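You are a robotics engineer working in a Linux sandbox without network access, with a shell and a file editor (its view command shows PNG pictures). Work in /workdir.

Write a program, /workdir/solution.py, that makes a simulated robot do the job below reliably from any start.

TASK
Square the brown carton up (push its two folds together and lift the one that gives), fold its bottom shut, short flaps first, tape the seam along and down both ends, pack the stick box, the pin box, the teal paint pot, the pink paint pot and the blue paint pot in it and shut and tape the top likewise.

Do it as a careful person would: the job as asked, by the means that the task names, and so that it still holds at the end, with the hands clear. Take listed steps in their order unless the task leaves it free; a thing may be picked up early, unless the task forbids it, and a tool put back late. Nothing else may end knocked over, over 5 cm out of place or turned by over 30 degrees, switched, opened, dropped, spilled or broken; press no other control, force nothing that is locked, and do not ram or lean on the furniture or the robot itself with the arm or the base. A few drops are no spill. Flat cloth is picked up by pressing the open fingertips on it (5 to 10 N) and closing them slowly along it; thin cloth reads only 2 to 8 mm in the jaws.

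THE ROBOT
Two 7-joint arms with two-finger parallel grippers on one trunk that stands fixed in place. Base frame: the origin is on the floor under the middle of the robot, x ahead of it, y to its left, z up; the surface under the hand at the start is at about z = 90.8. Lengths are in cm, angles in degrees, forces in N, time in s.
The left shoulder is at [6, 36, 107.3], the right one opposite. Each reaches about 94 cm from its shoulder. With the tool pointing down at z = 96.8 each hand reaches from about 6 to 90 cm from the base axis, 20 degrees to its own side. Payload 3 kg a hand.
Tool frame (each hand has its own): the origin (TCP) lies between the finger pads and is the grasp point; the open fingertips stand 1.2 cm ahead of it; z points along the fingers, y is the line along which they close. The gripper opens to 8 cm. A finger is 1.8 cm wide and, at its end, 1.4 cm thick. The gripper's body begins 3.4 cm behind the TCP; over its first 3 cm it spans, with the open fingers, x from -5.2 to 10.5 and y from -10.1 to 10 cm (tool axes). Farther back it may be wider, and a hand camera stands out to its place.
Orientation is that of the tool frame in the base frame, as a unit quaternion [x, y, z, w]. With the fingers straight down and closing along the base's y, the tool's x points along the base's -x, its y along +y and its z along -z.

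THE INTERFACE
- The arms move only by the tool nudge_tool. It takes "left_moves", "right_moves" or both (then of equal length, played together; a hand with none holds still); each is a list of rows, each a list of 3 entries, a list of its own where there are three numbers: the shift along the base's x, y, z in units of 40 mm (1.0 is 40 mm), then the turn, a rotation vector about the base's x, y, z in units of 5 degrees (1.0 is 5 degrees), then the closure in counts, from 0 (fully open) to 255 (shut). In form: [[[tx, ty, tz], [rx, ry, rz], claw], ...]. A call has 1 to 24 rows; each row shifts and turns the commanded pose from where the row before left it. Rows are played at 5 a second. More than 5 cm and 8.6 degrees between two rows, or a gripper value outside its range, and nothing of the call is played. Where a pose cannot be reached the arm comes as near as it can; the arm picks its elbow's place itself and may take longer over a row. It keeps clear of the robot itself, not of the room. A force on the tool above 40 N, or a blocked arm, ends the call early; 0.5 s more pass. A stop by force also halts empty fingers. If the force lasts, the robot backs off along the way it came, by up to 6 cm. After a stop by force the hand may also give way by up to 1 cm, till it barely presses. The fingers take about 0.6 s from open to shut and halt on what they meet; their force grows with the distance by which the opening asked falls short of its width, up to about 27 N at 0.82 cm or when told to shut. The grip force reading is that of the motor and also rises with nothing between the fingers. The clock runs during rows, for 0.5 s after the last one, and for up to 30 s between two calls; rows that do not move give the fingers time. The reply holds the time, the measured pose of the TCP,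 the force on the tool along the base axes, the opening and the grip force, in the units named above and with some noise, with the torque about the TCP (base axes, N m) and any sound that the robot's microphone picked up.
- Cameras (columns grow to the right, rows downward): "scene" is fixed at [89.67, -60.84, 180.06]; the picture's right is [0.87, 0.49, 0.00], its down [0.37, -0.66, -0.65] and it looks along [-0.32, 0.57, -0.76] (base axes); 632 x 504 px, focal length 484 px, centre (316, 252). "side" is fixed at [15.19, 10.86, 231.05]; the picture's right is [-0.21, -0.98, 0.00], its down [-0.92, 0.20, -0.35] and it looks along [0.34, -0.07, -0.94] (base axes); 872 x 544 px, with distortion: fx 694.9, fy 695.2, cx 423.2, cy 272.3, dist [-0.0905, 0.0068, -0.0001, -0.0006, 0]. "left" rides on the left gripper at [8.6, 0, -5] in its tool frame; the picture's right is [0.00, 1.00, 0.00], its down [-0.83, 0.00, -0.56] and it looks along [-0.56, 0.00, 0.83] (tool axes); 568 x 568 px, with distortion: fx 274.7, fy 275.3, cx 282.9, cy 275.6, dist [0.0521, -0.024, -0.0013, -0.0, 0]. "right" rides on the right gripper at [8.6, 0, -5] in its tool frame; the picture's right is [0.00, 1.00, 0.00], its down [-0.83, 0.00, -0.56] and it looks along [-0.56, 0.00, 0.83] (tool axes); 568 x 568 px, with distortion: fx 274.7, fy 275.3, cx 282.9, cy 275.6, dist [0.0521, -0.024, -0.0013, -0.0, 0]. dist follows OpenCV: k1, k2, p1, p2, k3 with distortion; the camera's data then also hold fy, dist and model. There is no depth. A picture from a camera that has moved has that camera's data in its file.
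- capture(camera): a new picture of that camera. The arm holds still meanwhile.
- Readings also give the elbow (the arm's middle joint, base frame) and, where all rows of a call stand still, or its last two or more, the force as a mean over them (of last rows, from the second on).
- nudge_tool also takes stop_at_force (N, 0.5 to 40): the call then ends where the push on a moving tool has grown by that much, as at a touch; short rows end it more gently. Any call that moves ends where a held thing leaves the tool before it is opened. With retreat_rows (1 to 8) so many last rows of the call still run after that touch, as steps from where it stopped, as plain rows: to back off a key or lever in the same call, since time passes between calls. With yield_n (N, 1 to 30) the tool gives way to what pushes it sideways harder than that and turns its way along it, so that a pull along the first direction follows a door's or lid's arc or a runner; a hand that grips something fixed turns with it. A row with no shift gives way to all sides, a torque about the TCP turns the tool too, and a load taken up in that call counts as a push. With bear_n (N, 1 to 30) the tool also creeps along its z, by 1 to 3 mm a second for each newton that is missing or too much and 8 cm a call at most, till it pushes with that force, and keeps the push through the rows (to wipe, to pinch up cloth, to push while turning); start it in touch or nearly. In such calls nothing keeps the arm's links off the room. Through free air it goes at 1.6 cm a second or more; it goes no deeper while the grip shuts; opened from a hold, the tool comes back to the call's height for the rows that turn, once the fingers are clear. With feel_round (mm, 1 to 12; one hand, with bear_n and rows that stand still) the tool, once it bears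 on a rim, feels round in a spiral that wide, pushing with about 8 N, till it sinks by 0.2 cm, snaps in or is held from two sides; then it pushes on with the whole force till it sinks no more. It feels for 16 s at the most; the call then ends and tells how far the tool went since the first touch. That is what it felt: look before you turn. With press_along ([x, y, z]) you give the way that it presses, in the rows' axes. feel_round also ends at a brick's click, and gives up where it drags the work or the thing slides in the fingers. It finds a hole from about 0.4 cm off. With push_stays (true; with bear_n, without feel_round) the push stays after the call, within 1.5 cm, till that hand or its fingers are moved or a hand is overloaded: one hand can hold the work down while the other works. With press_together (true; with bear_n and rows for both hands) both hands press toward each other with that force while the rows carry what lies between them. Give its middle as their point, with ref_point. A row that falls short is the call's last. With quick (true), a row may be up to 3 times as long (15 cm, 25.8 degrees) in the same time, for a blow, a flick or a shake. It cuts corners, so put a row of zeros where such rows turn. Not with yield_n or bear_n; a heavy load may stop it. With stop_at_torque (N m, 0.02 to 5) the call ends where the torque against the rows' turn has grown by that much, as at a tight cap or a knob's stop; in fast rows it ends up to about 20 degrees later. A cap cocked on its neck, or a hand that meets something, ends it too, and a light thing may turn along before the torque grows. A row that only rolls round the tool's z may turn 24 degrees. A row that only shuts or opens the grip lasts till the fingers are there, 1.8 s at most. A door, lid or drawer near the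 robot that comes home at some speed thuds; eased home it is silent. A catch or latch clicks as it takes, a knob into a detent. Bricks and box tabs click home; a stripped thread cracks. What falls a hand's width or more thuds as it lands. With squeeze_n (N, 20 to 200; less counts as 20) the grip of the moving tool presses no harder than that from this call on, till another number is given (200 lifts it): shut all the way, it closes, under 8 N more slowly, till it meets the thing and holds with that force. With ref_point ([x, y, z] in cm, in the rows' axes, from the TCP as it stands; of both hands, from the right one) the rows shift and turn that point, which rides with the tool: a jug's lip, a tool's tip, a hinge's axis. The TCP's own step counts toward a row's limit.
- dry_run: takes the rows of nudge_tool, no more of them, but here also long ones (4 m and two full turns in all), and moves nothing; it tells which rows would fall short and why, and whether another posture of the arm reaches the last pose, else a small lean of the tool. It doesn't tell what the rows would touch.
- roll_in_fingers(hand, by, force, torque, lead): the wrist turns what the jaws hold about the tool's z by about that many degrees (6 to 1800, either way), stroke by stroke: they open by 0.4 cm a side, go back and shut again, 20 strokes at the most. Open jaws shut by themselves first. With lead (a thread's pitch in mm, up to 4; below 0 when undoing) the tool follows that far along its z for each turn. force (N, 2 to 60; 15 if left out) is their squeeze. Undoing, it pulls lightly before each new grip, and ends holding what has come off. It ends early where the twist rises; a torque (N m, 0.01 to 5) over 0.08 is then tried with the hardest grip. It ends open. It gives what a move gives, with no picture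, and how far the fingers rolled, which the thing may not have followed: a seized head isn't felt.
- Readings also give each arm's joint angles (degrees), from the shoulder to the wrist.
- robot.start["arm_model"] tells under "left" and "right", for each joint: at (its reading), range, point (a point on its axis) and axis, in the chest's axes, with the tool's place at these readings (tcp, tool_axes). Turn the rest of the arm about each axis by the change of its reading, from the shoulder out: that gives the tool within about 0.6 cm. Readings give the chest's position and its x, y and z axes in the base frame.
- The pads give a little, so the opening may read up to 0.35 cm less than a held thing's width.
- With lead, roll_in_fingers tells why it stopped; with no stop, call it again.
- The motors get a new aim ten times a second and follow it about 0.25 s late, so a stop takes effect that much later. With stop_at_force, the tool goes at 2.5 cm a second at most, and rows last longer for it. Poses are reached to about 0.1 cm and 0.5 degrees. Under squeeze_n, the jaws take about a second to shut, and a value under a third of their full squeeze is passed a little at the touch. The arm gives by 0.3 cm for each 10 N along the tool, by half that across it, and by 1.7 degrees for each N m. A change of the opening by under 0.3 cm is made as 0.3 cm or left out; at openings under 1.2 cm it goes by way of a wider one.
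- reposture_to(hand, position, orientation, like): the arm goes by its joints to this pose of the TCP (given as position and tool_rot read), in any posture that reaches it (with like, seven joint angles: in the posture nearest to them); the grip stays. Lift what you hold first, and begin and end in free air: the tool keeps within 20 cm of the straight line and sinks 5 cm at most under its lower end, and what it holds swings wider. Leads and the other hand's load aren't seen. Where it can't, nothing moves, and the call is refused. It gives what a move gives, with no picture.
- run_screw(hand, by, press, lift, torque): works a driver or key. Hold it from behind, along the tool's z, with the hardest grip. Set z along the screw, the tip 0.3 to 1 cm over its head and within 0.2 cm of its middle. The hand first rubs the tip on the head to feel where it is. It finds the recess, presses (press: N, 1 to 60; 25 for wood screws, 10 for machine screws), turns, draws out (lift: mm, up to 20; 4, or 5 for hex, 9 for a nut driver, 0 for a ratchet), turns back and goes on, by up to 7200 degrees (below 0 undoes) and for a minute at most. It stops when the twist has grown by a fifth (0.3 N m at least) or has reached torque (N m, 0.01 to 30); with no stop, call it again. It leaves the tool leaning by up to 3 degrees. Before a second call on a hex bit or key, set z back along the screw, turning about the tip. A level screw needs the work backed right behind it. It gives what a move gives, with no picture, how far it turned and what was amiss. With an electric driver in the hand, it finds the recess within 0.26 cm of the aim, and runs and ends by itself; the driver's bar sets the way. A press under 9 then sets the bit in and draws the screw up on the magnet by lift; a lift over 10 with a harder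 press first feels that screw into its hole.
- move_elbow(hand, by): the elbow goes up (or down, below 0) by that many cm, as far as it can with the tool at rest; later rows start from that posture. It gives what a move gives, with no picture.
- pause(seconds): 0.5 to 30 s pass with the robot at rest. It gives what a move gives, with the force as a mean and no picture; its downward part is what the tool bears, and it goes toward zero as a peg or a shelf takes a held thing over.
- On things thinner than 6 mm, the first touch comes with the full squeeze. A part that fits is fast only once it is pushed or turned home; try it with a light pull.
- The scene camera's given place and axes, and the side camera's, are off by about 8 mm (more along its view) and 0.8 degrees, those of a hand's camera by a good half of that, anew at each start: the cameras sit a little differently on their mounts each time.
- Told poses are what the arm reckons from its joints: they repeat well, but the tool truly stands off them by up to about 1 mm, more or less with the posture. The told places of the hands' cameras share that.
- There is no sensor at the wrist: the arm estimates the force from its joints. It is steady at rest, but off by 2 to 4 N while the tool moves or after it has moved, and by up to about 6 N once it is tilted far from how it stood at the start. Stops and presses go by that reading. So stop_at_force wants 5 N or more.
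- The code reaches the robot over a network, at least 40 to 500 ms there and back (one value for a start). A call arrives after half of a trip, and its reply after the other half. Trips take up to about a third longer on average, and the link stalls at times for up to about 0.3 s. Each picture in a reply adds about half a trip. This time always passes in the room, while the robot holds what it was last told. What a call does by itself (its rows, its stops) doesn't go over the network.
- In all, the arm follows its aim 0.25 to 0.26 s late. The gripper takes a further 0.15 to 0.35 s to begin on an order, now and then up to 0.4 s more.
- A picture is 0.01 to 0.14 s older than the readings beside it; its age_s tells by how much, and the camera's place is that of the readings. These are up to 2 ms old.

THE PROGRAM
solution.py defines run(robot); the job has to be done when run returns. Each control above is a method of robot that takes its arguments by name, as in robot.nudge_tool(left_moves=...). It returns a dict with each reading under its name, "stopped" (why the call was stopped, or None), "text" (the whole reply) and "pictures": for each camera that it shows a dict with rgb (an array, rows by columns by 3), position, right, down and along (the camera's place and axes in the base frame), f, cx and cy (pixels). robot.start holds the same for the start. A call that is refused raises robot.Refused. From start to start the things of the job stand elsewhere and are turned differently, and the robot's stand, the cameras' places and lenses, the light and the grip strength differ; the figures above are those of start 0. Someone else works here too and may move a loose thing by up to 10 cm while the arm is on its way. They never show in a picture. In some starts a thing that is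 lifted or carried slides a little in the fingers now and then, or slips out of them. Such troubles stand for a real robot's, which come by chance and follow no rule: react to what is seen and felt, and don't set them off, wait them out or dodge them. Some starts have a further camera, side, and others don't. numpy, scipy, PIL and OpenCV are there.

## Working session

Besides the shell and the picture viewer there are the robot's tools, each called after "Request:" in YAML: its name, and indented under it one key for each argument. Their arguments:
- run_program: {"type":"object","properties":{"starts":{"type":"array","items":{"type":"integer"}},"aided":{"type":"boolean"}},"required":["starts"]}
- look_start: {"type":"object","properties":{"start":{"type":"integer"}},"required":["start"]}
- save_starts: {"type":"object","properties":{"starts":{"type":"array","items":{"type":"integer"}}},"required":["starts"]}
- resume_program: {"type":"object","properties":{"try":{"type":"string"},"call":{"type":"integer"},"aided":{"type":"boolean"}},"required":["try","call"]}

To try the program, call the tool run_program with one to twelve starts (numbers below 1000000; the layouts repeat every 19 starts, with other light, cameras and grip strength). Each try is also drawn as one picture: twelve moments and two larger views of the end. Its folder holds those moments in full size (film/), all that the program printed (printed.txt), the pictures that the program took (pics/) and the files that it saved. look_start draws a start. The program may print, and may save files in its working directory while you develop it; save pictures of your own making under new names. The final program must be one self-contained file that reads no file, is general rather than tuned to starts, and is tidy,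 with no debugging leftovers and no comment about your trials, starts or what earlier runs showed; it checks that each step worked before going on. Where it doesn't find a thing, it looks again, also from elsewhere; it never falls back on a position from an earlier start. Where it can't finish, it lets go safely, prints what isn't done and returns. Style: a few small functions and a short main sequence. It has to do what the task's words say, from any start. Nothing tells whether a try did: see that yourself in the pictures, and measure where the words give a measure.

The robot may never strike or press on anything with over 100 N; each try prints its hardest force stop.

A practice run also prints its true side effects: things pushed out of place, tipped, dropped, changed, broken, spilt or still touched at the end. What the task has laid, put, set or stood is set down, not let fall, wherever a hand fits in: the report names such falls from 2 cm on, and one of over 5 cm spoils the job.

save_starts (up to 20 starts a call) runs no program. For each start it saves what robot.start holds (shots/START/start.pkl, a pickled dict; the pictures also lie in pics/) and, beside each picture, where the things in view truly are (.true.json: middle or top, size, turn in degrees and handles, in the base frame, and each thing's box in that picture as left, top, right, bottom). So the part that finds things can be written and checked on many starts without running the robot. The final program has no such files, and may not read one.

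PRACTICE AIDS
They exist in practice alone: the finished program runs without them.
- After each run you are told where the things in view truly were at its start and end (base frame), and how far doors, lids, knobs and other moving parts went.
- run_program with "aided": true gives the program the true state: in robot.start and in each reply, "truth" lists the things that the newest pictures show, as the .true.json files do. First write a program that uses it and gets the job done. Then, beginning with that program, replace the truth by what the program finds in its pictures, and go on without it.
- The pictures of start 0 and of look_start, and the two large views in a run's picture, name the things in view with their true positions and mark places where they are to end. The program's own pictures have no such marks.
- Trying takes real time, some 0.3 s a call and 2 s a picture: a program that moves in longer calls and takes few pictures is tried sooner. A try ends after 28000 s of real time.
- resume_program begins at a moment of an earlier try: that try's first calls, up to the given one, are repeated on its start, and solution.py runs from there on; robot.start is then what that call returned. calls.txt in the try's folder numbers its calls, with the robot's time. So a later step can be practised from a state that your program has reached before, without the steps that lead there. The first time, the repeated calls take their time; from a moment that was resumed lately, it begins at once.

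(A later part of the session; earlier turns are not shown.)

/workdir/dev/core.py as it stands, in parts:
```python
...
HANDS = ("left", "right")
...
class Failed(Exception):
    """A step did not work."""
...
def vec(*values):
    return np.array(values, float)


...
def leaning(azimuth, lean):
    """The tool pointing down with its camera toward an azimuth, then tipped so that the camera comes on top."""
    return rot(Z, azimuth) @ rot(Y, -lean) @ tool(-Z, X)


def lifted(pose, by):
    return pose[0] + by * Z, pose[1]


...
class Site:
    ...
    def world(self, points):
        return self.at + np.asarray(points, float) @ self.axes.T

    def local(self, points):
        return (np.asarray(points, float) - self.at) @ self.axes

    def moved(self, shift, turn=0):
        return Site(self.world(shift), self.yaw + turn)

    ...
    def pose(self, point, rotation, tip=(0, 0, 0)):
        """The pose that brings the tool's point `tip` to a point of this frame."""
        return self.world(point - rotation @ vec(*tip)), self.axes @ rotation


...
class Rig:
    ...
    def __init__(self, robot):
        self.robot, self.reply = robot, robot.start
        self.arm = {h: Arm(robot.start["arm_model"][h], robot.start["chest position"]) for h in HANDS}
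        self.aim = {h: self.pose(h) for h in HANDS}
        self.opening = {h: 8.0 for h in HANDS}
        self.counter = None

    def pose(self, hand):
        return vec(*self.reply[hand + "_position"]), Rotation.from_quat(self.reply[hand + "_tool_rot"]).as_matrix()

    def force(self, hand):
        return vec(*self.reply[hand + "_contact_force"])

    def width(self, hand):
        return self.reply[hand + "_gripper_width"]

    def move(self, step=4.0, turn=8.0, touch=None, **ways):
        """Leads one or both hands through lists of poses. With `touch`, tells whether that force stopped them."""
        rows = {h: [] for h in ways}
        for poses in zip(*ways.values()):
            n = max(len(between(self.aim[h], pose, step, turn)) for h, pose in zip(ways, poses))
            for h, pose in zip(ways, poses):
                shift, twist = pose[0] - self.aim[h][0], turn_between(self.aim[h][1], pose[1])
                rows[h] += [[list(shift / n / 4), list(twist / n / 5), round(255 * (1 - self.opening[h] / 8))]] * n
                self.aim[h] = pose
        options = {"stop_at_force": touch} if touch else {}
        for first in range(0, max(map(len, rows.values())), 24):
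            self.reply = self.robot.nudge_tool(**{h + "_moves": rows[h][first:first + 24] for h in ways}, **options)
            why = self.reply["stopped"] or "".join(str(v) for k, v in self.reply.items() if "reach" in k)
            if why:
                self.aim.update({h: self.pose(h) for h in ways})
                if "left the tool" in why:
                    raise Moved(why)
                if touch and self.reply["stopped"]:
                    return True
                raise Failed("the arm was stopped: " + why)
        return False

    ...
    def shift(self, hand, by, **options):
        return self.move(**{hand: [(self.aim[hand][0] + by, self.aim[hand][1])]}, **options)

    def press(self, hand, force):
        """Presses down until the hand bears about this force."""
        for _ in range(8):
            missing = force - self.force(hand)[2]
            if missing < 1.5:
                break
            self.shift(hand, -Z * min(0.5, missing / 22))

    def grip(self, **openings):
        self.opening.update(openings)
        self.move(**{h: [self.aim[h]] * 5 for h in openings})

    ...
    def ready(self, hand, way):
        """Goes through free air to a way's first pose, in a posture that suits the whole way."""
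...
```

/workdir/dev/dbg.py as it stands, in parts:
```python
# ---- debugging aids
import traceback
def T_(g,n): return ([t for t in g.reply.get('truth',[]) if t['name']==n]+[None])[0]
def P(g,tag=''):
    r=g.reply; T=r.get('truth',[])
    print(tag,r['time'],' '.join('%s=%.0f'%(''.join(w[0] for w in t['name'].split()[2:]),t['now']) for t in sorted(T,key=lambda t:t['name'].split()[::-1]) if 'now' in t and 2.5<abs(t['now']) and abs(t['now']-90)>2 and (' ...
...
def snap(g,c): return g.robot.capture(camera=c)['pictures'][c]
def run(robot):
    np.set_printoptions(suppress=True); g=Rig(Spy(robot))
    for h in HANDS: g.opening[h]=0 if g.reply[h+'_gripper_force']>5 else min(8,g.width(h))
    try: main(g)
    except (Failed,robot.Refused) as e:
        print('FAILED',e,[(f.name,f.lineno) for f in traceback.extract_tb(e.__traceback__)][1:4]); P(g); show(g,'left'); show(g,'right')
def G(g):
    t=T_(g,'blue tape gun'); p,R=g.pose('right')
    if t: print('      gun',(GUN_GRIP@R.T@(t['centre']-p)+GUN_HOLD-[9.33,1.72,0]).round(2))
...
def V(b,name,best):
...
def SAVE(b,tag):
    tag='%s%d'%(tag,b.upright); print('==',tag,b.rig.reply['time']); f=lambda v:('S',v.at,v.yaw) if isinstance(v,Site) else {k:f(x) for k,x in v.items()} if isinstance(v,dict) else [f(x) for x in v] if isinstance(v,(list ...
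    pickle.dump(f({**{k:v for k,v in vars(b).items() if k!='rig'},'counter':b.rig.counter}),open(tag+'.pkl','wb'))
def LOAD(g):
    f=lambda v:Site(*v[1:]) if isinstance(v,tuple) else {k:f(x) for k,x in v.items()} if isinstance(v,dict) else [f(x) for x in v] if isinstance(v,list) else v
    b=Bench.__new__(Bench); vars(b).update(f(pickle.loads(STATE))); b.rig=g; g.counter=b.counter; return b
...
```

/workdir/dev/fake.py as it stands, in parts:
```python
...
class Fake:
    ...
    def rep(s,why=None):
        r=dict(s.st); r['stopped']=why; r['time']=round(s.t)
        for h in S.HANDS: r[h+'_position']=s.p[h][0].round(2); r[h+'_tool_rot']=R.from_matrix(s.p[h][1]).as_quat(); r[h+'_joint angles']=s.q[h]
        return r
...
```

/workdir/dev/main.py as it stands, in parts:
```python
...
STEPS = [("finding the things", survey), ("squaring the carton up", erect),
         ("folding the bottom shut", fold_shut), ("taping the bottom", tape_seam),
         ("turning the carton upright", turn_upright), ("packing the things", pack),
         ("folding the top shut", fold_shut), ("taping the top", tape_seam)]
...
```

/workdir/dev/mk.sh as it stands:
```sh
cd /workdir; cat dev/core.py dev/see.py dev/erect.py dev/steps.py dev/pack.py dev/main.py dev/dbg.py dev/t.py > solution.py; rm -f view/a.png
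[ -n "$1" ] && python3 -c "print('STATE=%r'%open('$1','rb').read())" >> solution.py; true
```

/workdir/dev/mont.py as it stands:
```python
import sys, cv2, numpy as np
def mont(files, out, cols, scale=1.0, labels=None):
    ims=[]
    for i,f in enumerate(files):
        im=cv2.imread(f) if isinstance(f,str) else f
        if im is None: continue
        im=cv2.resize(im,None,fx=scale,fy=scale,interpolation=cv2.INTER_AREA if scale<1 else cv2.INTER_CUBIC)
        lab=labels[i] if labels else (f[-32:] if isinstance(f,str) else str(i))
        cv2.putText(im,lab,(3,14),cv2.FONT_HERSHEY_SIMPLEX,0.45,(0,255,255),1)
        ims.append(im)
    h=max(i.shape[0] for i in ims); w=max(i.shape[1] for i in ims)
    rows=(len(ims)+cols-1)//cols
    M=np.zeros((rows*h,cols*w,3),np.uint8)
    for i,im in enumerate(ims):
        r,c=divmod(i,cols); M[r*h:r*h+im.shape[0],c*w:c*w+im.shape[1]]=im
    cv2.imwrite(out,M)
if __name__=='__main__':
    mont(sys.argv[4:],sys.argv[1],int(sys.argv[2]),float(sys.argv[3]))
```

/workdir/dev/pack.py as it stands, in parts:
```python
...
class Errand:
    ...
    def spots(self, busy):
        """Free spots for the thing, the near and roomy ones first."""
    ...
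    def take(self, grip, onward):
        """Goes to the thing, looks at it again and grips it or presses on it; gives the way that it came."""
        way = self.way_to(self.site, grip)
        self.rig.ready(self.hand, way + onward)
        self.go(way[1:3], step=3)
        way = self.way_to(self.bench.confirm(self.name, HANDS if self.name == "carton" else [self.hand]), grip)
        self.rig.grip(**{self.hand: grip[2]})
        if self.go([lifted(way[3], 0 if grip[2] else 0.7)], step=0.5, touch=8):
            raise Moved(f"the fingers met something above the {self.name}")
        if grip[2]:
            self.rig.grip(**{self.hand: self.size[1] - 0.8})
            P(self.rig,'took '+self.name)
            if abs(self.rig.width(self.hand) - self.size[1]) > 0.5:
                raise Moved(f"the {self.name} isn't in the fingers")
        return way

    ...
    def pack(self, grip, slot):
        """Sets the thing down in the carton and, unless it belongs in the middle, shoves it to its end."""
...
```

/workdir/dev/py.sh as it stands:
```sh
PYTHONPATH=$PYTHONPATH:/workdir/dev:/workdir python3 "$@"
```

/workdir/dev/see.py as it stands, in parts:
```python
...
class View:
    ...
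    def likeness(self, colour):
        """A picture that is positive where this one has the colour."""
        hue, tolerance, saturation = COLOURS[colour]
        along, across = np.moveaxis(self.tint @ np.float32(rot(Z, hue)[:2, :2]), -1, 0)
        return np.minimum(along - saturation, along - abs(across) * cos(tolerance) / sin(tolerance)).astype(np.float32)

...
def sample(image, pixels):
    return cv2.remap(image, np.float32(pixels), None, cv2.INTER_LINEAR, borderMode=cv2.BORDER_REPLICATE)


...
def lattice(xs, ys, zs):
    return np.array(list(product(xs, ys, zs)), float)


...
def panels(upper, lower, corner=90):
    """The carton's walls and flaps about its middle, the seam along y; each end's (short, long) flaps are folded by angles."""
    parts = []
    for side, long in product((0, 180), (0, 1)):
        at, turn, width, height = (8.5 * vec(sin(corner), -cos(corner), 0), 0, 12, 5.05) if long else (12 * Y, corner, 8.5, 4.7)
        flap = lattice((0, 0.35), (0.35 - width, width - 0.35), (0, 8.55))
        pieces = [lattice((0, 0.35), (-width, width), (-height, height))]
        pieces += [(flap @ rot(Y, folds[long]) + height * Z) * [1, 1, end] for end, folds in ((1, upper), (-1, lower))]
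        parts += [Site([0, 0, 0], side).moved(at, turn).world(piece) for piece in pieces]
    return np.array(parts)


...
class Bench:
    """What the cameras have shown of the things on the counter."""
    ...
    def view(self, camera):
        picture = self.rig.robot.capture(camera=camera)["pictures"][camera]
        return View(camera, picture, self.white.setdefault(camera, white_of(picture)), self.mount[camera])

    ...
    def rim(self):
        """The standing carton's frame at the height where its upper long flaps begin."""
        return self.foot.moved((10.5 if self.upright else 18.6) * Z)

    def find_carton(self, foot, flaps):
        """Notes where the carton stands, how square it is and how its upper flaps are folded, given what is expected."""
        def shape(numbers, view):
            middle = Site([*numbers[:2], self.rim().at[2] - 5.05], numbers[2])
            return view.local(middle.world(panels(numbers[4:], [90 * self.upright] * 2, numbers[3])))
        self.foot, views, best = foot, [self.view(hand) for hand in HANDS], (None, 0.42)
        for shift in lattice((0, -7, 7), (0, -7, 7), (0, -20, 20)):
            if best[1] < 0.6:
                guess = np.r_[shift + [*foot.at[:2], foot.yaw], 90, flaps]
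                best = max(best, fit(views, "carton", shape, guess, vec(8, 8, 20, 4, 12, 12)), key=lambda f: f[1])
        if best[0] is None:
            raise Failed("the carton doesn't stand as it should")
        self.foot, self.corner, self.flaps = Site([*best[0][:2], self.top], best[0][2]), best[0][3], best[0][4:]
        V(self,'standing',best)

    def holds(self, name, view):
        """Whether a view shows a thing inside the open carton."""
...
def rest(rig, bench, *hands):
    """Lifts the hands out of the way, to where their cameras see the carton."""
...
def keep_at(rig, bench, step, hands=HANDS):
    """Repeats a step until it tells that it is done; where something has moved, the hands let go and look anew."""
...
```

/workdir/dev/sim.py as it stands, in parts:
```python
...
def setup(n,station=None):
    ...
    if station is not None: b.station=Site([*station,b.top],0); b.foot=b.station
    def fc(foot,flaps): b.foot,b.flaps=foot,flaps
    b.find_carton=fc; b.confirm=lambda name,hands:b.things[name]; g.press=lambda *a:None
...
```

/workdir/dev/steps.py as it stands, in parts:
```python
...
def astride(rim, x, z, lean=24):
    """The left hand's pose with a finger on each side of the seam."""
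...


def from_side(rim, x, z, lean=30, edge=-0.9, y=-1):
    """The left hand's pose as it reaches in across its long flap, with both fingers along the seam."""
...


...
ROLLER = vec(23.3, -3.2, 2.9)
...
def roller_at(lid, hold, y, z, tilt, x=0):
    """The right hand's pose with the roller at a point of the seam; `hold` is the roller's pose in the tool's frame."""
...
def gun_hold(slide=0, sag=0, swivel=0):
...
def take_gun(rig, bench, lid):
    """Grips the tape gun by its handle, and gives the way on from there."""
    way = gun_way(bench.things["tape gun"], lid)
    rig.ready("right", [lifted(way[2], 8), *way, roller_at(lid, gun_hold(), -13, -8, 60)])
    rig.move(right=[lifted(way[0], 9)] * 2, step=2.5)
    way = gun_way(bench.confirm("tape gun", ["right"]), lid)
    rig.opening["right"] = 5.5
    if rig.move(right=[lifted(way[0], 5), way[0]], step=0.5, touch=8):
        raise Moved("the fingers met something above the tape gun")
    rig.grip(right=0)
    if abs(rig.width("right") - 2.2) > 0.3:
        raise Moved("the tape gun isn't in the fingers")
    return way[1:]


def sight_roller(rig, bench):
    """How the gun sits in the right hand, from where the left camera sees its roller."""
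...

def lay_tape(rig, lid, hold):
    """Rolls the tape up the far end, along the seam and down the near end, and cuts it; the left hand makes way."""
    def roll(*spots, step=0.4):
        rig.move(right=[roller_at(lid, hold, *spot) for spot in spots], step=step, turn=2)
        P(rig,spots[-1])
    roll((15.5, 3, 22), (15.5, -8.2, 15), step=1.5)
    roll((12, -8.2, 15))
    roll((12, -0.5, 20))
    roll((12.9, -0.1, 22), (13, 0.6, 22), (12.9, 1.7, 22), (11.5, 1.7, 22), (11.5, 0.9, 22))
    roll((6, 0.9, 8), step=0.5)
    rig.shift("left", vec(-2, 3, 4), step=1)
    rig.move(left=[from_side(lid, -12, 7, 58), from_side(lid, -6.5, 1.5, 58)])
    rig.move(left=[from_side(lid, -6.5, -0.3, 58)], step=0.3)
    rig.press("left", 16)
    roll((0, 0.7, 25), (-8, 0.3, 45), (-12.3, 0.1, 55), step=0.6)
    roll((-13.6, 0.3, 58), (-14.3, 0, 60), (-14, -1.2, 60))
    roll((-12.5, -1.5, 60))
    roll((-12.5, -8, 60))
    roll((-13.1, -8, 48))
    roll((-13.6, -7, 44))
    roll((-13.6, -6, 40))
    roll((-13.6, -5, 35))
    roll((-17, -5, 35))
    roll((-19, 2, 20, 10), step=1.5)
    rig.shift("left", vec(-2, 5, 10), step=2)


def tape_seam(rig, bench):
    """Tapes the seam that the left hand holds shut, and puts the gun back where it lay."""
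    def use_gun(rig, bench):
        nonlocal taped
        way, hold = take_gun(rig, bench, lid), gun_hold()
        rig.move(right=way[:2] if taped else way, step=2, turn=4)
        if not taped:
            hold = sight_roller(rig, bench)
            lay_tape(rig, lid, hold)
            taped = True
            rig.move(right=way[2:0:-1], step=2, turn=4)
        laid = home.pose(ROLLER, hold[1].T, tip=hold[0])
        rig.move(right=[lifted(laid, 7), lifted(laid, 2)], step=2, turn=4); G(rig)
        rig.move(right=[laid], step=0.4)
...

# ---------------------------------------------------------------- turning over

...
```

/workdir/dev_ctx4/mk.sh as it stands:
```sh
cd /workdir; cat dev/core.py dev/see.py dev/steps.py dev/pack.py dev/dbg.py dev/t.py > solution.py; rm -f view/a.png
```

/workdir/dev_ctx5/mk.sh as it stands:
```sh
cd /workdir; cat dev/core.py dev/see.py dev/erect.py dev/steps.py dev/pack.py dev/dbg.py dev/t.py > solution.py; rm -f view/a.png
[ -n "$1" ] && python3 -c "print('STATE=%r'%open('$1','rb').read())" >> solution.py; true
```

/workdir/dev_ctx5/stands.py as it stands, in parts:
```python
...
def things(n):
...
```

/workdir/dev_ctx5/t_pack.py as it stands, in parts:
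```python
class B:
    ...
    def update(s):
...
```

Request:
resume_program:
  try: "058_start29"
  call: 267
  aided: true

```text
start 29: the program ran to its end; ended at 1056 s after 144 calls; force stops 0; side effects: none; picture: runs/059_start29/film.png
truly, at the start (base frame, cm): brown carton middle [67.0, 8.3, 90.6], turned -80.0 degrees; stick box middle [86.8, 45.0, 91.8], turned 30.0 degrees; brown carton inside top [62.6, 7.5, 99.3], turned -80.0 degrees; pin box middle [70.5, 34.5, 92.2], turned -56.0 degrees; teal paint pot middle [56.8, 49.8, 92.4], turned -87.0 degrees; pink paint pot middle [57.3, 30.1, 92.4], turned -28.0 degrees; blue paint pot middle [64.2, -32.6, 92.4], turned -161.0 degrees; brown carton back bottom flap middle [60.7, -10.0, 91.6], turned to 0.0 degrees (shut 90.0, open 0.0); brown carton back wall middle [69.9, -8.4, 91.6], turned to 178.0 degrees (shut 90.0, open 0.0); brown carton back top flap middle [79.1, -6.8, 91.6], turned to 0.0 degrees (shut 90.0, open 0.0); brown carton front bottom flap middle [57.8, 6.7, 90.6], turned to 0.0 degrees (shut 90.0, open 0.0); brown carton left bottom flap middle [57.5, 10.2, 91.3], turned to 0.0 degrees (shut 90.0, open 0.0); brown carton left wall middle [66.4, 11.8, 91.3], turned to 2.0 degrees (shut 90.0, open 0.0); brown carton front top flap middle [76.2, 9.9, 90.6], turned to 0.0 degrees (shut 90.0, open 0.0); brown carton left top flap middle [75.3, 13.3, 91.3], turned to 0.0 degrees (shut 90.0, open 0.0); blue tape gun middle [85.0, -28.1, 93.3], turned 17.0 degrees
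truly, at the end (base frame, cm): brown carton middle [64.2, -6.9, 95.6], turned 170.0 degrees; brown carton back top flap middle [66.2, 6.0, 100.7], turned to 90.1 degrees (shut 90.0, open 0.0); brown carton front top flap middle [65.0, -2.7, 100.7], turned to 89.8 degrees (shut 90.0, open 0.0); brown carton right top flap middle [57.9, 3.1, 100.3], turned to 89.8 degrees (shut 90.0, open 0.0); brown carton back wall middle [67.0, 10.2, 95.6], turned to 91.3 degrees (shut 90.0, open 0.0); brown carton left top flap middle [73.3, 0.1, 100.3], turned to 89.8 degrees (shut 90.0, open 0.0); brown carton right wall middle [53.6, 3.8, 95.6], turned to 88.7 degrees (shut 90.0, open 0.0); brown carton left wall middle [77.6, -0.6, 95.6], turned to 88.7 degrees (shut 90.0, open 0.0)
truly, parts that move: brown carton back bottom flap turns from 90 (shut) to 0 (open) degrees: 0 at the start, 0 to 90.2 on the way, 90 at the end; brown carton back wall turns from 90 (shut) to 0 (open) degrees: 178 at the start, 91.2 to 178 on the way, 91.3 at the end; brown carton back top flap turns from 90 (shut) to 0 (open) degrees: 0 at the start, -6.2 to 90.3 on the way, 90.1 at the end; brown carton front bottom flap turns from 90 (shut) to 0 (open) degrees: 0 at the start, 0 to 90.2 on the way, 90 at the end; brown carton left bottom flap turns from 90 (shut) to 0 (open) degrees: 0 at the start, 0 to 89.9 on the way, 89.7 at the end; brown carton left wall turns from 90 (shut) to 0 (open) degrees: 2 at the start, 2 to 88.8 on the way, 88.7 at the end; brown carton front top flap turns from 90 (shut) to 0 (open) degrees: 0 at the start, -6.8 to 90.3 on the way, 89.8 at the end; brown carton left top flap turns from 90 (shut) to 0 (open) degrees: 0 at the start, 0 to 124.8 on the way, 89.8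 at the end
57 ftf=60 (64.6, -7.3, 95.7, 170.0, 90) [1.4, 4.4, 5.5] [1.5, -1.6, 0.3] 8.0 0.33 
down 920.0  (64.6, -7.3, 95.6, 170.0, 90) [1.1, 0.8, 17.5] [0.8, -1.4, -1.6] 7.85 1.23  l[-0.07, -0.28, 1.04]
  see standing [65.7  1.1 79.8 90.7 91.7 97. ] 0.67 true [66.1  1.2] 260.0 88.8
== fold_shut1 926.4
  see tape gun [ 76.5 -33.   16.4] 0.70 err [-0.24  0.09]
roller [ 0.59 -0.1  -0.91] 0.82 953.4  (64.6, -7.3, 95.6, 170.0, 90) [0.5, 0.5, 17.8] [-1.1, -0.9, -5.6] 7.87 2.2  l[-0.07, -0.28, 1.04]
      gun [0.23 0.   2.76]
(15.5, -8.2, 15) 956.5  (64.6, -7.3, 95.6, 170.0, 90) [0.3, 0.9, 17.8] [0.3, 0.2, -3.8] 7.87 2.2  l[-0.07, -0.28, 1.04]
(12, -8.2, 15) 959.3  (64.6, -7.3, 95.6, 170.0, 90) [-0.1, 1.2, 17.8] [12.7, 0.1, -5.6] 7.87 2.31  l[-0.07, -0.28, 1.04] r[0.52, -0.3, 0.23]
(12, -0.5, 20) 964.2  (64.6, -7.3, 95.6, 170.0, 90) [0.8, 1.3, 17.3] [1.9, -0.3, -2.0] 7.87 2.28 rip l[-0.07, -0.28, 1.04]
(11.5, 0.9, 22) 967.4  (64.6, -7.3, 95.6, 170.0, 90) [0.4, 1.1, 17.8] [0.2, -0.9, -4.5] 7.87 2.2  l[-0.07, -0.28, 1.04]
(6, 0.9, 8) 969.6  (64.6, -7.3, 95.6, 170.0, 90) [1.2, 0.9, 17.4] [0.5, -0.2, -6.5] 7.87 2.2  l[-0.07, -0.28, 1.04]
(-12.3, 0.1, 55) 995.5  (64.2, -6.9, 95.6, 170.0, 90) [3.1, -2.2, 15.0] [2.2, -1.0, 2.7] 7.97 2.19 rip l[0.02, -0.15, 0.9]
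(-14, -1.2, 60) 999.1  (64.2, -6.9, 95.6, 170.0, 90) [3.9, -0.6, 15.6] [0.9, 0.4, -5.5] 7.97 2.2  l[0.03, -0.14, 0.9]
(-12.5, -1.5, 60) 1000.8  (64.2, -6.9, 95.6, 170.0, 90) [3.9, -0.7, 15.0] [-7.4, 0.3, -4.7] 7.97 2.29 rip l[-0.0, -0.15, 0.9]
(-12.5, -8, 60) 1005.0  (64.2, -6.9, 95.6, 170.0, 90) [3.9, -0.7, 15.1] [-5.5, -0.7, -3.2] 7.97 2.31 rip, snap, rip, rip l[0.01, -0.14, 0.9]
(-13.1, -8, 48) 1007.9  (64.2, -6.9, 95.6, 170.0, 90) [2.8, -1.4, 15.5] [-1.1, 0.2, -3.9] 7.97 2.28  l[0.02, -0.14, 0.9]
(-13.6, -7, 44) 1009.7  (64.2, -6.9, 95.6, 170.0, 90) [2.9, -1.2, 15.8] [0.1, -1.3, -5.5] 7.97 2.24  l[0.02, -0.14, 0.9]
(-13.6, -6, 40) 1011.8  (64.2, -6.9, 95.6, 170.0, 90) [2.9, -1.2, 15.8] [-1.0, 0.2, -4.9] 7.97 2.23 snap l[0.02, -0.15, 0.9]
(-13.6, -5, 35) 1013.8  (64.2, -6.9, 95.6, 170.0, 90) [3.1, -1.8, 16.1] [-4.4, 0.4, -5.0] 7.97 2.23  l[0.02, -0.14, 0.9]
(-17, -5, 35) 1016.4  (64.2, -6.9, 95.6, 170.0, 90) [3.2, -2.0, 16.0] [0.6, -0.1, -5.1] 7.97 2.23  l[0.03, -0.15, 0.9]
(-19, 2, 20, 10) 1019.3  (64.2, -6.9, 95.6, 170.0, 90) [2.5, -0.5, 14.2] [2.7, -1.5, -5.8] 7.97 2.21  l[0.03, -0.14, 0.9]
      gun [0.56 0.04 2.85]
  see standing [65.6  1.6 80.1 91.1 95.5 98.7] 0.75 true [65.7  1.6] 260.0 88.7
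== tape_seam1 1053.4
```

```bash
cd /workdir && head -28 runs/059_start29/printed.txt | cut -c1-150; python3 dev/mont.py view/a.png 3 0.9 $(ls runs/059_start29/pics/*.png | tail -4 | head -3)
```

```text
  pack teal paint pot left [58. 42.] grip [0. 0. 7.]
  see teal paint pot [58.9 41.7 12.5] 0.81 err [ 0.58 -0.02]
took teal paint pot 696.8 btf=-6 ftf=-6 (54.4, 1.2, 95.6, 90.0, 90) [0.2, 0.9, 0.0] [0.8, -0.2, 0.0] 4.74 8.0 
in 713.8 btf=-6 ftf=-6 (54.4, 1.2, 95.6, 90.0, 90) [-0.6, 0.3, -0.9] [1.5, 1.5, -0.4] 4.74 8.0 
       teal paint pot [-3.8  2.4  2.6] -84.0 7
behind 723.2 btf=-6 ftf=-6 (54.4, 1.2, 95.6, 90.0, 90) [1.2, 0.5, 0.0] [1.6, 0.7, 0.2] 0.0 8.0 
pushed 732.5 btf=-6 ftf=-6 (54.4, 1.2, 95.6, 90.0, 90) [2.1, 0.4, -0.8] [1.9, 0.4, -0.1] 8.0 8.0 
       teal paint pot [-4.1  8.9  2.7] -80.0 0
  see standing [63.   1.4 -0.2 91.1  4.2 -5.7] 0.75 true [63.1  1.2] 180.0 88.8
  pack stick box left [87. 45.] grip [30.  0.  7.]
  see stick box [87.4 45.4 29.7] 0.91 err [0.59 0.41]
took stick box 759.9 btf=-6 ftf=-6 (54.4, 1.2, 95.6, 90.0, 90) [1.0, 1.2, -0.5] [0.0, 1.5, -2.0] 4.1 8.0 
in 781.0 btf=-6 ftf=-6 (54.4, 1.2, 95.6, 90.0, 90) [0.9, 0.7, -0.9] [0.4, -0.1, -0.1] 4.1 8.0 
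       stick box [ 0.8 -0.   1.8] 180.0 0
  see standing [63.   1.4 -0.2 91.   4.  -6. ] 0.78 true [63.1  1.2] 180.0 88.8
== pack1 792.1
creased 810.9 ltf=125 rtf=128 (54.4, 1.3, 95.6, 89.0, 90) [0.3, -0.8, 3.6] [-0.5, 1.4, 4.2] 8.0 8.0 
  see standing [63.   1.3 -0.8 92.4 82.6 -6.2] 0.68 true [63.1  1.1] 179.0 88.8
== creased1 829.3
turned 850.2 ltf=66 rtf=68 (64.6, -7.3, 95.6, 170.0, 90) [2.2, 3.8, -2.6] [-0.5, -2.9, -0.1] 0.34 0.33 
  see standing [65.9  1.3 80.1 90.8 94.  -2. ] 0.69 true [66.1  1.2] 260.0 88.8
== turned1 864.2
held 880.5 btf=-6 (64.6, -7.3, 95.6, 170.0, 90) [2.3, -0.6, 0.6] [1.7, -0.5, 0.6] 7.96 0.33 
45 885.1 btf=-6 ftf=44 (64.6, -7.2, 95.7, 170.0, 90) [1.9, 0.9, 0.8] [2.3, -2.8, 0.8] 7.97 0.33 
61 890.4 btf=-6 ftf=60 rtf=87 (64.6, -7.2, 95.7, 170.0, 90) [2.6, -0.4, -1.3] [2.6, -0.6, -0.2] 7.97 0.33 
88 897.6 btf=80 ftf=60 (64.6, -7.3, 95.7, 170.0, 90) [2.5, 5.0, 3.4] [1.7, -4.5, -1.0] 7.96 0.33 
astride 906.5 btf=57 ftf=60 (64.6, -7.3, 95.7, 170.0, 90) [1.4, 4.4, 5.5] [1.5, -1.6, 0.3] 8.0 0.33 
down 920.0  (64.6, -7.3, 95.6, 170.0, 90) [1.1, 0.8, 17.5] [0.8, -1.4, -1.6] 7.85 1.23  l[-0.07, -0.28, 1.04]
```

View /workdir/view/a.png

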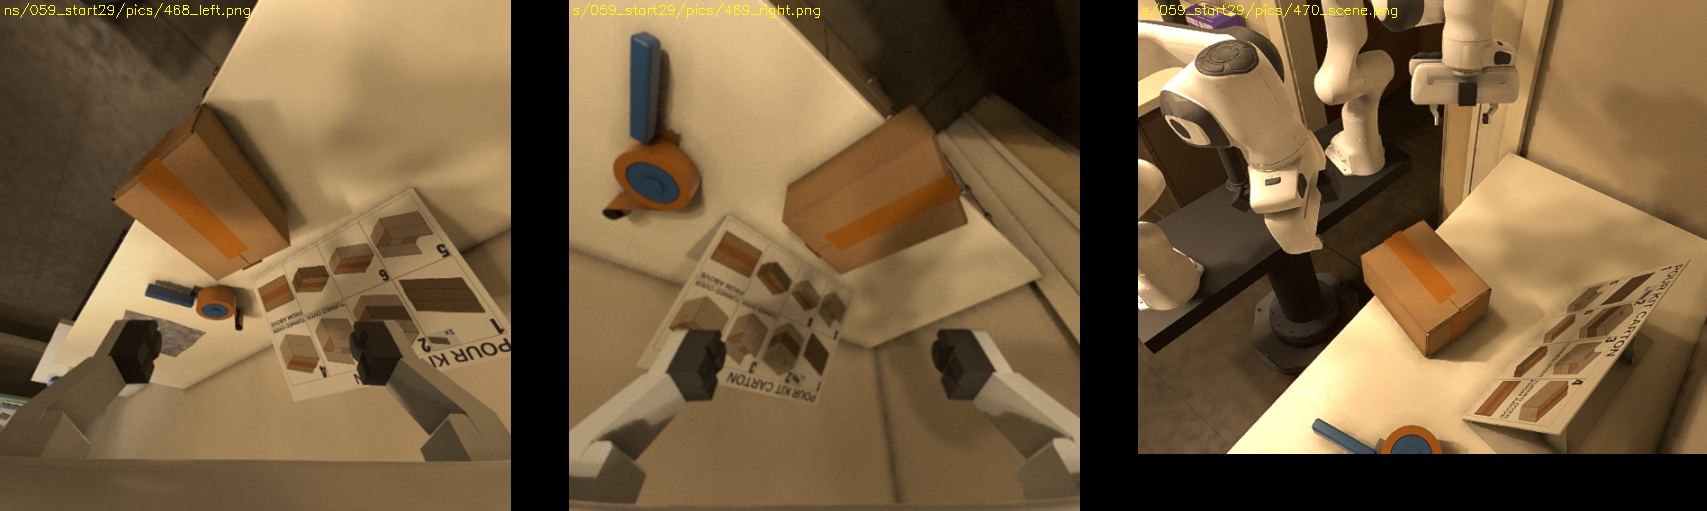

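```bash
cd /workdir
cat > dev/t.py <<'EOF'
def main(g):
    b=LOAD(g); lid=b.foot.moved(10.85*Z,-180); hold=gun_hold(.59,-.1,-.91)
    for z in np.arange(-2.3,-8.1,-.8):
        g.move(right=[roller_at(lid,hold,-12.5,z,60)],step=.4); print(round(z,1),g.force('right'),g.width('right'),g.reply.get('heard'))
    for s in ((-14.5,-8,60),(-17,-7,60),(-20,-5,55),(-23,-3,50),(-25,2,40)):
        g.move(right=[roller_at(lid,hold,*s)],step=1); print(s,g.force('right'),g.width('right'),g.reply.get('heard'))
    g.move(right=[roller_at(lid,hold,-10,10,20,25)],step=2,turn=4)
    g.shift('left',vec(-2,5,10)); rest(g,b,'left')
    g.move(left=[lid.pose(vec(0,-17,5),leaning(-90,-15))]*3); snap(g,'left')
EOF
sh dev/mk.sh runs/059_start29/fold_shut11.pkl 2>/dev/null; ls runs/059_start29/*.pkl; sh dev/mk.sh runs/059_start29/fold_shut1.pkl; grep -E " (1000.8|926.4) " -A2 runs/059_start29/calls.txt
```

```text
runs/059_start29/creased1.pkl
runs/059_start29/fold_shut1.pkl
runs/059_start29/pack1.pkl
runs/059_start29/tape_seam1.pkl
runs/059_start29/turned1.pkl
361 926.4 s reposture_to
362 926.7 s capture
363 927.2 s capture
--
388 1000.8 s nudge_tool
389 1005.0 s nudge_tool
390 1007.9 s nudge_tool
```

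Request:
resume_program:
  try: "059_start29"
  call: 388

```text
start 29: the program ran to its end; ended at 1034 s after 19 calls; force stops 0; side effects: kit gun is still touched; picture: runs/060_start29/film.png
truly, at the start (base frame, cm): brown carton middle [67.0, 8.3, 90.6], turned -80.0 degrees; stick box middle [86.8, 45.0, 91.8], turned 30.0 degrees; brown carton inside top [62.6, 7.5, 99.3], turned -80.0 degrees; pin box middle [70.5, 34.5, 92.2], turned -56.0 degrees; teal paint pot middle [56.8, 49.8, 92.4], turned -87.0 degrees; pink paint pot middle [57.3, 30.1, 92.4], turned -28.0 degrees; blue paint pot middle [64.2, -32.6, 92.4], turned -161.0 degrees; brown carton back bottom flap middle [60.7, -10.0, 91.6], turned to 0.0 degrees (shut 90.0, open 0.0); brown carton back wall middle [69.9, -8.4, 91.6], turned to 178.0 degrees (shut 90.0, open 0.0); brown carton back top flap middle [79.1, -6.8, 91.6], turned to 0.0 degrees (shut 90.0, open 0.0); brown carton front bottom flap middle [57.8, 6.7, 90.6], turned to 0.0 degrees (shut 90.0, open 0.0); brown carton left bottom flap middle [57.5, 10.2, 91.3], turned to 0.0 degrees (shut 90.0, open 0.0); brown carton left wall middle [66.4, 11.8, 91.3], turned to 2.0 degrees (shut 90.0, open 0.0); brown carton front top flap middle [76.2, 9.9, 90.6], turned to 0.0 degrees (shut 90.0, open 0.0); brown carton left top flap middle [75.3, 13.3, 91.3], turned to 0.0 degrees (shut 90.0, open 0.0); blue tape gun middle [85.0, -28.1, 93.3], turned 17.0 degrees
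truly, at the end (base frame, cm): brown carton middle [64.2, -6.9, 95.6], turned 170.0 degrees; stick box middle [65.7, 2.4, 92.2], turned -100.0 degrees; brown carton inside top [65.8, 1.6, 91.2], turned 170.0 degrees; pin box middle [57.4, 6.9, 92.9], turned 80.0 degrees; teal paint pot middle [56.2, -0.8, 93.1], turned 0.0 degrees; pink paint pot middle [74.1, -3.5, 93.1], turned 50.0 degrees; blue paint pot middle [75.3, 3.0, 93.1], turned 113.0 degrees; blue tape gun middle [51.8, -22.2, 126.3], turned -10.0 degrees; brown carton right top flap middle [57.9, 3.1, 100.3], turned to 89.8 degrees (shut 90.0, open 0.0); brown carton right wall middle [53.6, 3.8, 95.6], turned to 88.7 degrees (shut 90.0, open 0.0); brown carton right bottom flap middle [57.9, 3.1, 91.0], turned to 89.7 degrees (shut 90.0, open 0.0); brown carton back top flap middle [66.2, 6.0, 100.7], turned to 90.1 degrees (shut 90.0, open 0.0); brown carton front top flap middle [65.0, -2.7, 100.7], turned to 89.8 degrees (shut 90.0, open 0.0); brown carton back wall middle [67.0, 10.2, 95.6], turned to 91.3 degrees (shut 90.0, open 0.0); brown carton back bottom flap middle [66.2, 6.0, 90.6], turned to 90.0 degrees (shut 90.0, open 0.0); brown carton front bottom flap middle [65.0, -2.7, 90.6], turned to 90.0 degrees (shut 90.0, open 0.0)
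truly, parts that move: brown carton back bottom flap turns from 90 (shut) to 0 (open) degrees: 0 at the start, 0 to 90.1 on the way, 90 at the end; brown carton back wall turns from 90 (shut) to 0 (open) degrees: 178 at the start, 91.2 to 178 on the way, 91.3 at the end; brown carton back top flap turns from 90 (shut) to 0 (open) degrees: 0 at the start, -6.2 to 90.3 on the way, 90.1 at the end; brown carton front bottom flap turns from 90 (shut) to 0 (open) degrees: 0 at the start, 0 to 90.1 on the way, 90 at the end; brown carton left bottom flap turns from 90 (shut) to 0 (open) degrees: 0 at the start, 0 to 89.9 on the way, 89.7 at the end; brown carton left wall turns from 90 (shut) to 0 (open) degrees: 2 at the start, 2 to 88.8 on the way, 88.8 at the end; brown carton front top flap turns from 90 (shut) to 0 (open) degrees: 0 at the start, -6.8 to 90.3 on the way, 89.8 at the end; brown carton left top flap turns from 90 (shut) to 0 (open) degrees: 0 at the start, 0 to 124.8 on the way, 89.8 at the end
-2.3 [-6.5  2.2 -3.5] 2.36 None
-3.1 [-5.4  0.4 -4.6] 2.37 rip
-3.9 [-7.   0.8 -4.1] 2.37 None
-4.7 [-6.5  1.4 -3. ] 2.37 snap, rip
-5.5 [-5.7 -0.1 -3. ] 2.37 rip
-6.3 [-6.2  1.  -3.2] 2.37 None
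-7.1 [-5.9 -0.5 -5. ] 2.38 None
-7.9 [-5.9  0.6 -4. ] 2.38 rip
(-14.5, -8, 60) [ 0.9  1.2 -4.2] 2.27 None
(-17, -7, 60) [-0.8 -1.1 -4.2] 2.27 None
(-20, -5, 55) [ 0.2 -0.7 -5. ] 2.26 None
(-23, -3, 50) [ 1.1  0.9 -5.7] 2.24 snap
(-25, 2, 40) [ 1.9 -2.7 -4.8] 2.23 None
```

```bash
cd /workdir && sh dev/py.sh dev/walls.py runs/059_start29/tape_seam1.pkl $(ls runs/060_start29/pics/*left.png | tail -1) runs/059_start29/pics/470_scene.png
```

```text
(no output)
```

View /workdir/view/a.png

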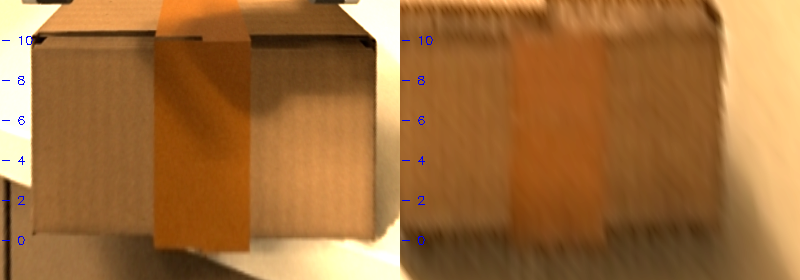

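```bash
cd /workdir && python3 - <<'EOF'
s=open('dev/core.py').read()
s=s.replace("        self.counter = None\n","        self.counter, self.heard = None, \"\"\n")
s=s.replace('''            why = self.reply["stopped"] or''','''            self.heard += self.reply.get("heard") or ""
            why = self.reply["stopped"] or''')
s=s.replace("touch=None, **ways):","touch=None, squeeze=None, **ways):").replace('''{"stop_at_force": touch} if touch else {}''','''{"stop_at_force": touch} if touch else {"squeeze_n": squeeze} if squeeze else {}''')
s=s.replace('''    def grip(self, **openings):
        self.opening.update(openings)
        self.move(**{h: [self.aim[h]] * 5 for h in openings})''','''    def grip(self, squeeze=200, **openings):
        self.opening.update(openings)
        self.move(**{h: [self.aim[h]] * 5 for h in openings}, squeeze=squeeze)''')
open('dev/core.py','w').write(s)
s=open('dev/see.py').read()
s=s.replace("(10.5 if self.upright","(10.15 if self.upright").replace("at[2] - 5.05","at[2] - 4.95").replace("0, 12, 5.05)","0, 12, 4.95)").replace("8.5, 4.7)","8.5, 4.6)").replace("(0, 8.55))","(0, 8.65))")
s=s.replace('''        self.foot, views, best = foot, [self.view(hand) for hand in HANDS], (None, 0.42)''','''        self.foot, views, best = foot, [self.view(hand) for hand in HANDS], (None, 0.42)''')
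s=s.replace('''        V(self,'standing',best)
''','''        V(self,'standing',best)
        return views
''').replace("are folded, given what is expected.","are folded; gives the views.")
open('dev/see.py','w').write(s)
s=open('dev/pack.py').read()
s=s.replace("self.rig.grip(**{self.hand: self.size[1] - 0.8})","self.rig.grip(squeeze=20, **{self.hand: 0})").replace("self.size[1]) > 0.5:","self.size[1]) > 0.7:")
open('dev/pack.py','w').write(s)
s=open('dev/steps.py').read()
a=s.index("def lay_tape("); b=s.index("# ---------------------------------------------------------------- turning over")
s=s[:a]+'''def lay_tape(rig, lid, hold):
    """Rolls the tape up the far end, along the seam and down the near end, and cuts it; the left hand makes way.

    Tells whether the tape was heard to run off the roll all along.
    """
    def roll(*spots, step=0.4):
        rig.heard = ""
        rig.move(right=[roller_at(lid, hold, *spot) for spot in spots], step=step, turn=2)
        P(rig,spots[-1])
        return "rip" in rig.heard and "snap" not in rig.heard
    roll((15.5, 3, 22), (15.5, -8, 15), step=1.5)
    roll((12.1, -8, 15))
    ran = roll((12.1, -0.3, 20))
    roll((12.9, 0, 22), (13, 0.6, 22), (12.9, 1.7, 22), (11.8, 1.7, 22))
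    rig.press("right", rig.force("right")[2] + 9)
    lid = lid.moved((rig.aim["right"][0] - roller_at(lid, hold, 11.8, 0.8, 22)[0]) * Z)
    P(rig,'lid %.2f'%lid.at[2])
    ran &= roll((6, 0.7, 8), step=0.5)
    rig.shift("left", vec(-2, 3, 4), step=1)
    rig.move(left=[from_side(lid, -12, 7, 58), from_side(lid, -6.5, 1.5, 58)])
    rig.move(left=[from_side(lid, -6.5, -0.3, 58)], step=0.3)
    rig.press("left", 16)
    ran &= roll((0, 0.6, 25), (-8, 0.3, 47), (-12.3, 0.1, 60), step=0.6)
    roll((-13.6, 0.3, 64), (-14.4, 0, 67), (-14.1, -1, 67), (-12.6, -1.2, 67))
    ran &= roll((-12.6, -7.8, 67))
    roll((-13.4, -7.5, 50), (-13.6, -6, 40), (-13.6, -5.5, 37))
    roll((-17, -5, 37), (-21, 3, 20, 10), step=1.5)
    rig.shift("left", vec(-2, 5, 10), step=2)
    return ran


def use_gun(rig, bench):
    """Fetches the gun, lays a strip and puts the gun back where it lay; tells whether the tape ran."""
    def attempt(rig, bench):
        way, hold = take_gun(rig, bench, lid), gun_hold()
        rig.move(right=way[:2] if ran else way, step=2, turn=4)
        if not ran:
            hold = sight_roller(rig, bench)
            ran.append(lay_tape(rig, lid, hold))
            rig.move(right=way[2:0:-1], step=2, turn=4)
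        laid = home.pose(ROLLER, hold[1].T, tip=hold[0])
        rig.move(right=[lifted(laid, 7), lifted(laid, 2)], step=2, turn=4); G(rig)
        rig.move(right=[laid], step=0.4)
        rig.grip(right=5)
        rig.shift("right", 8 * Z, step=2)
        return True
    lid, home, ran = bench.rim().moved(0.35 * Z, -180), bench.things["tape gun"], []
    keep_at(rig, bench, attempt, ["right"])
    return ran[0]


def taped_share(rim, view):
    """The share of the seam's length that shows a deeper orange than the flaps beside it."""
    pixels = view.pixels(view.local(rim.world(lattice((-5.5, -1, 1, 5.5), np.linspace(-11, 11, 23), [0.35]))))
    left, *middle, right = sample(view.likeness("tape"), pixels.reshape(4, -1, 2))
    L('tape',np.percentile(np.maximum(*middle) - (left + right) / 2,(0,10,50)).round(2))
    return np.mean(np.maximum(*middle) - (left + right) / 2 > 0.1)


def tape_seam(rig, bench):
    """Tapes the seam that the left hand holds shut; a faulty strip gets a second one over it."""
    for second in (False, True):
        if second:
            rim = bench.rim().moved(0 * Z, -180)
            rig.ready("left", [astride(rim, -4, 12), astride(rim, -4, 0), from_side(rim, -12, 7, 58)])
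            rig.move(left=[astride(rim, -4, 0.2)], step=0.6)
            rig.press("left", 18)
        ran = use_gun(rig, bench)
        rest(rig, bench)
        views = bench.find_carton(bench.foot, (90, 90))
        if (ran or second) and max(taped_share(bench.rim(), view) for view in views) > 0.9:
            return
    raise Failed("the tape doesn't cover the seam")


'''+s[b:]
s=s.replace("-13, -8, 60)","-13, -8, 67)")
open('dev/steps.py','w').write(s)
s=open('dev/dbg.py').read()
s=s.replace("print(","L(").replace("import traceback\n","import traceback,builtins\ndef L(*a,**k): builtins.print(*a,file=open('log.txt','a'),flush=True)\ndef print(*a,**k): L(*a); builtins.print(*a,**k)\n").replace("L('FAILED',e,","print('FAILED',g.reply['time'],e,").replace("[1:4]); P(g)","[2:7]); snap(g,'scene'); P(g)")
open('dev/dbg.py','w').write(s)
EOF
cat > dev/t.py <<'EOF'
def main(g):
    b=Bench(g)
    for _,step in STEPS: step(g,b); SAVE(b,step.__name__)
    snap(g,'scene'); print('done')
EOF
cp dev/t.py dev/t_all.py; sh dev/mk.sh; sed -i 's/^S.fit=/S.taped_share=lambda *a:1; S.fit=/' dev/grid.py; sed -i 's/def fc(foot,flaps): b.foot,b.flaps=foot,flaps/def fc(foot,flaps): b.foot,b.flaps=foot,flaps; return [0]/' dev/sim.py; sed -i "s/r\['stopped'\]=why;/r['stopped']=why; r['heard']='rip';/" dev/fake.py
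sh dev/py.sh dev/grid.py "[(n,x,y,u) for n,y in ((6,-4),(9,4)) for x in (66,68) for u in (0,1)]"; rm -f log.txt
```

```text
6 66 -4 0 92.0  |  -4 79 82 |  -4 56 69 |  -6 57 96 |  -4 81 74 |  -4 85 96 |  -3 66 90
6 66 -4 1 92.0  |  -3 90 93 |  -2 72 86 |  -6 75 96 |  -3 91 76
6 68 -4 0 92.0  |  -2 73 76 |  -2 45 63 |  -5 46 92 |  -2 75 67 |  -4 80 92 |  -3 58 86
6 68 -4 1 92.0  |  -3 85 88 |  -2 64 82 |  -5 68 92 |  -3 85 76
9 66 4 0 90.3  | -21 85 82 | -18 66 51 | -20 74 95 | -18 88 69 | -15 88 95 | -20 77 78
9 66 4 1 90.3  | -20 95 93 | -19 78 73 | -20 87 95 | tape_seam the right hand can't reach [ 37.   9. 103.] [965, 945]
9 68 4 0 90.3  | -19 79 76 | -18 57 38 | -19 67 90 | -16 82 61 | -15 82 90 | -20 71 73
9 68 4 1 90.3  | -19 90 88 | -19 71 67 | -19 82 90 | tape_seam the right hand can't reach [ 39.   9. 103.] [965, 945]
```

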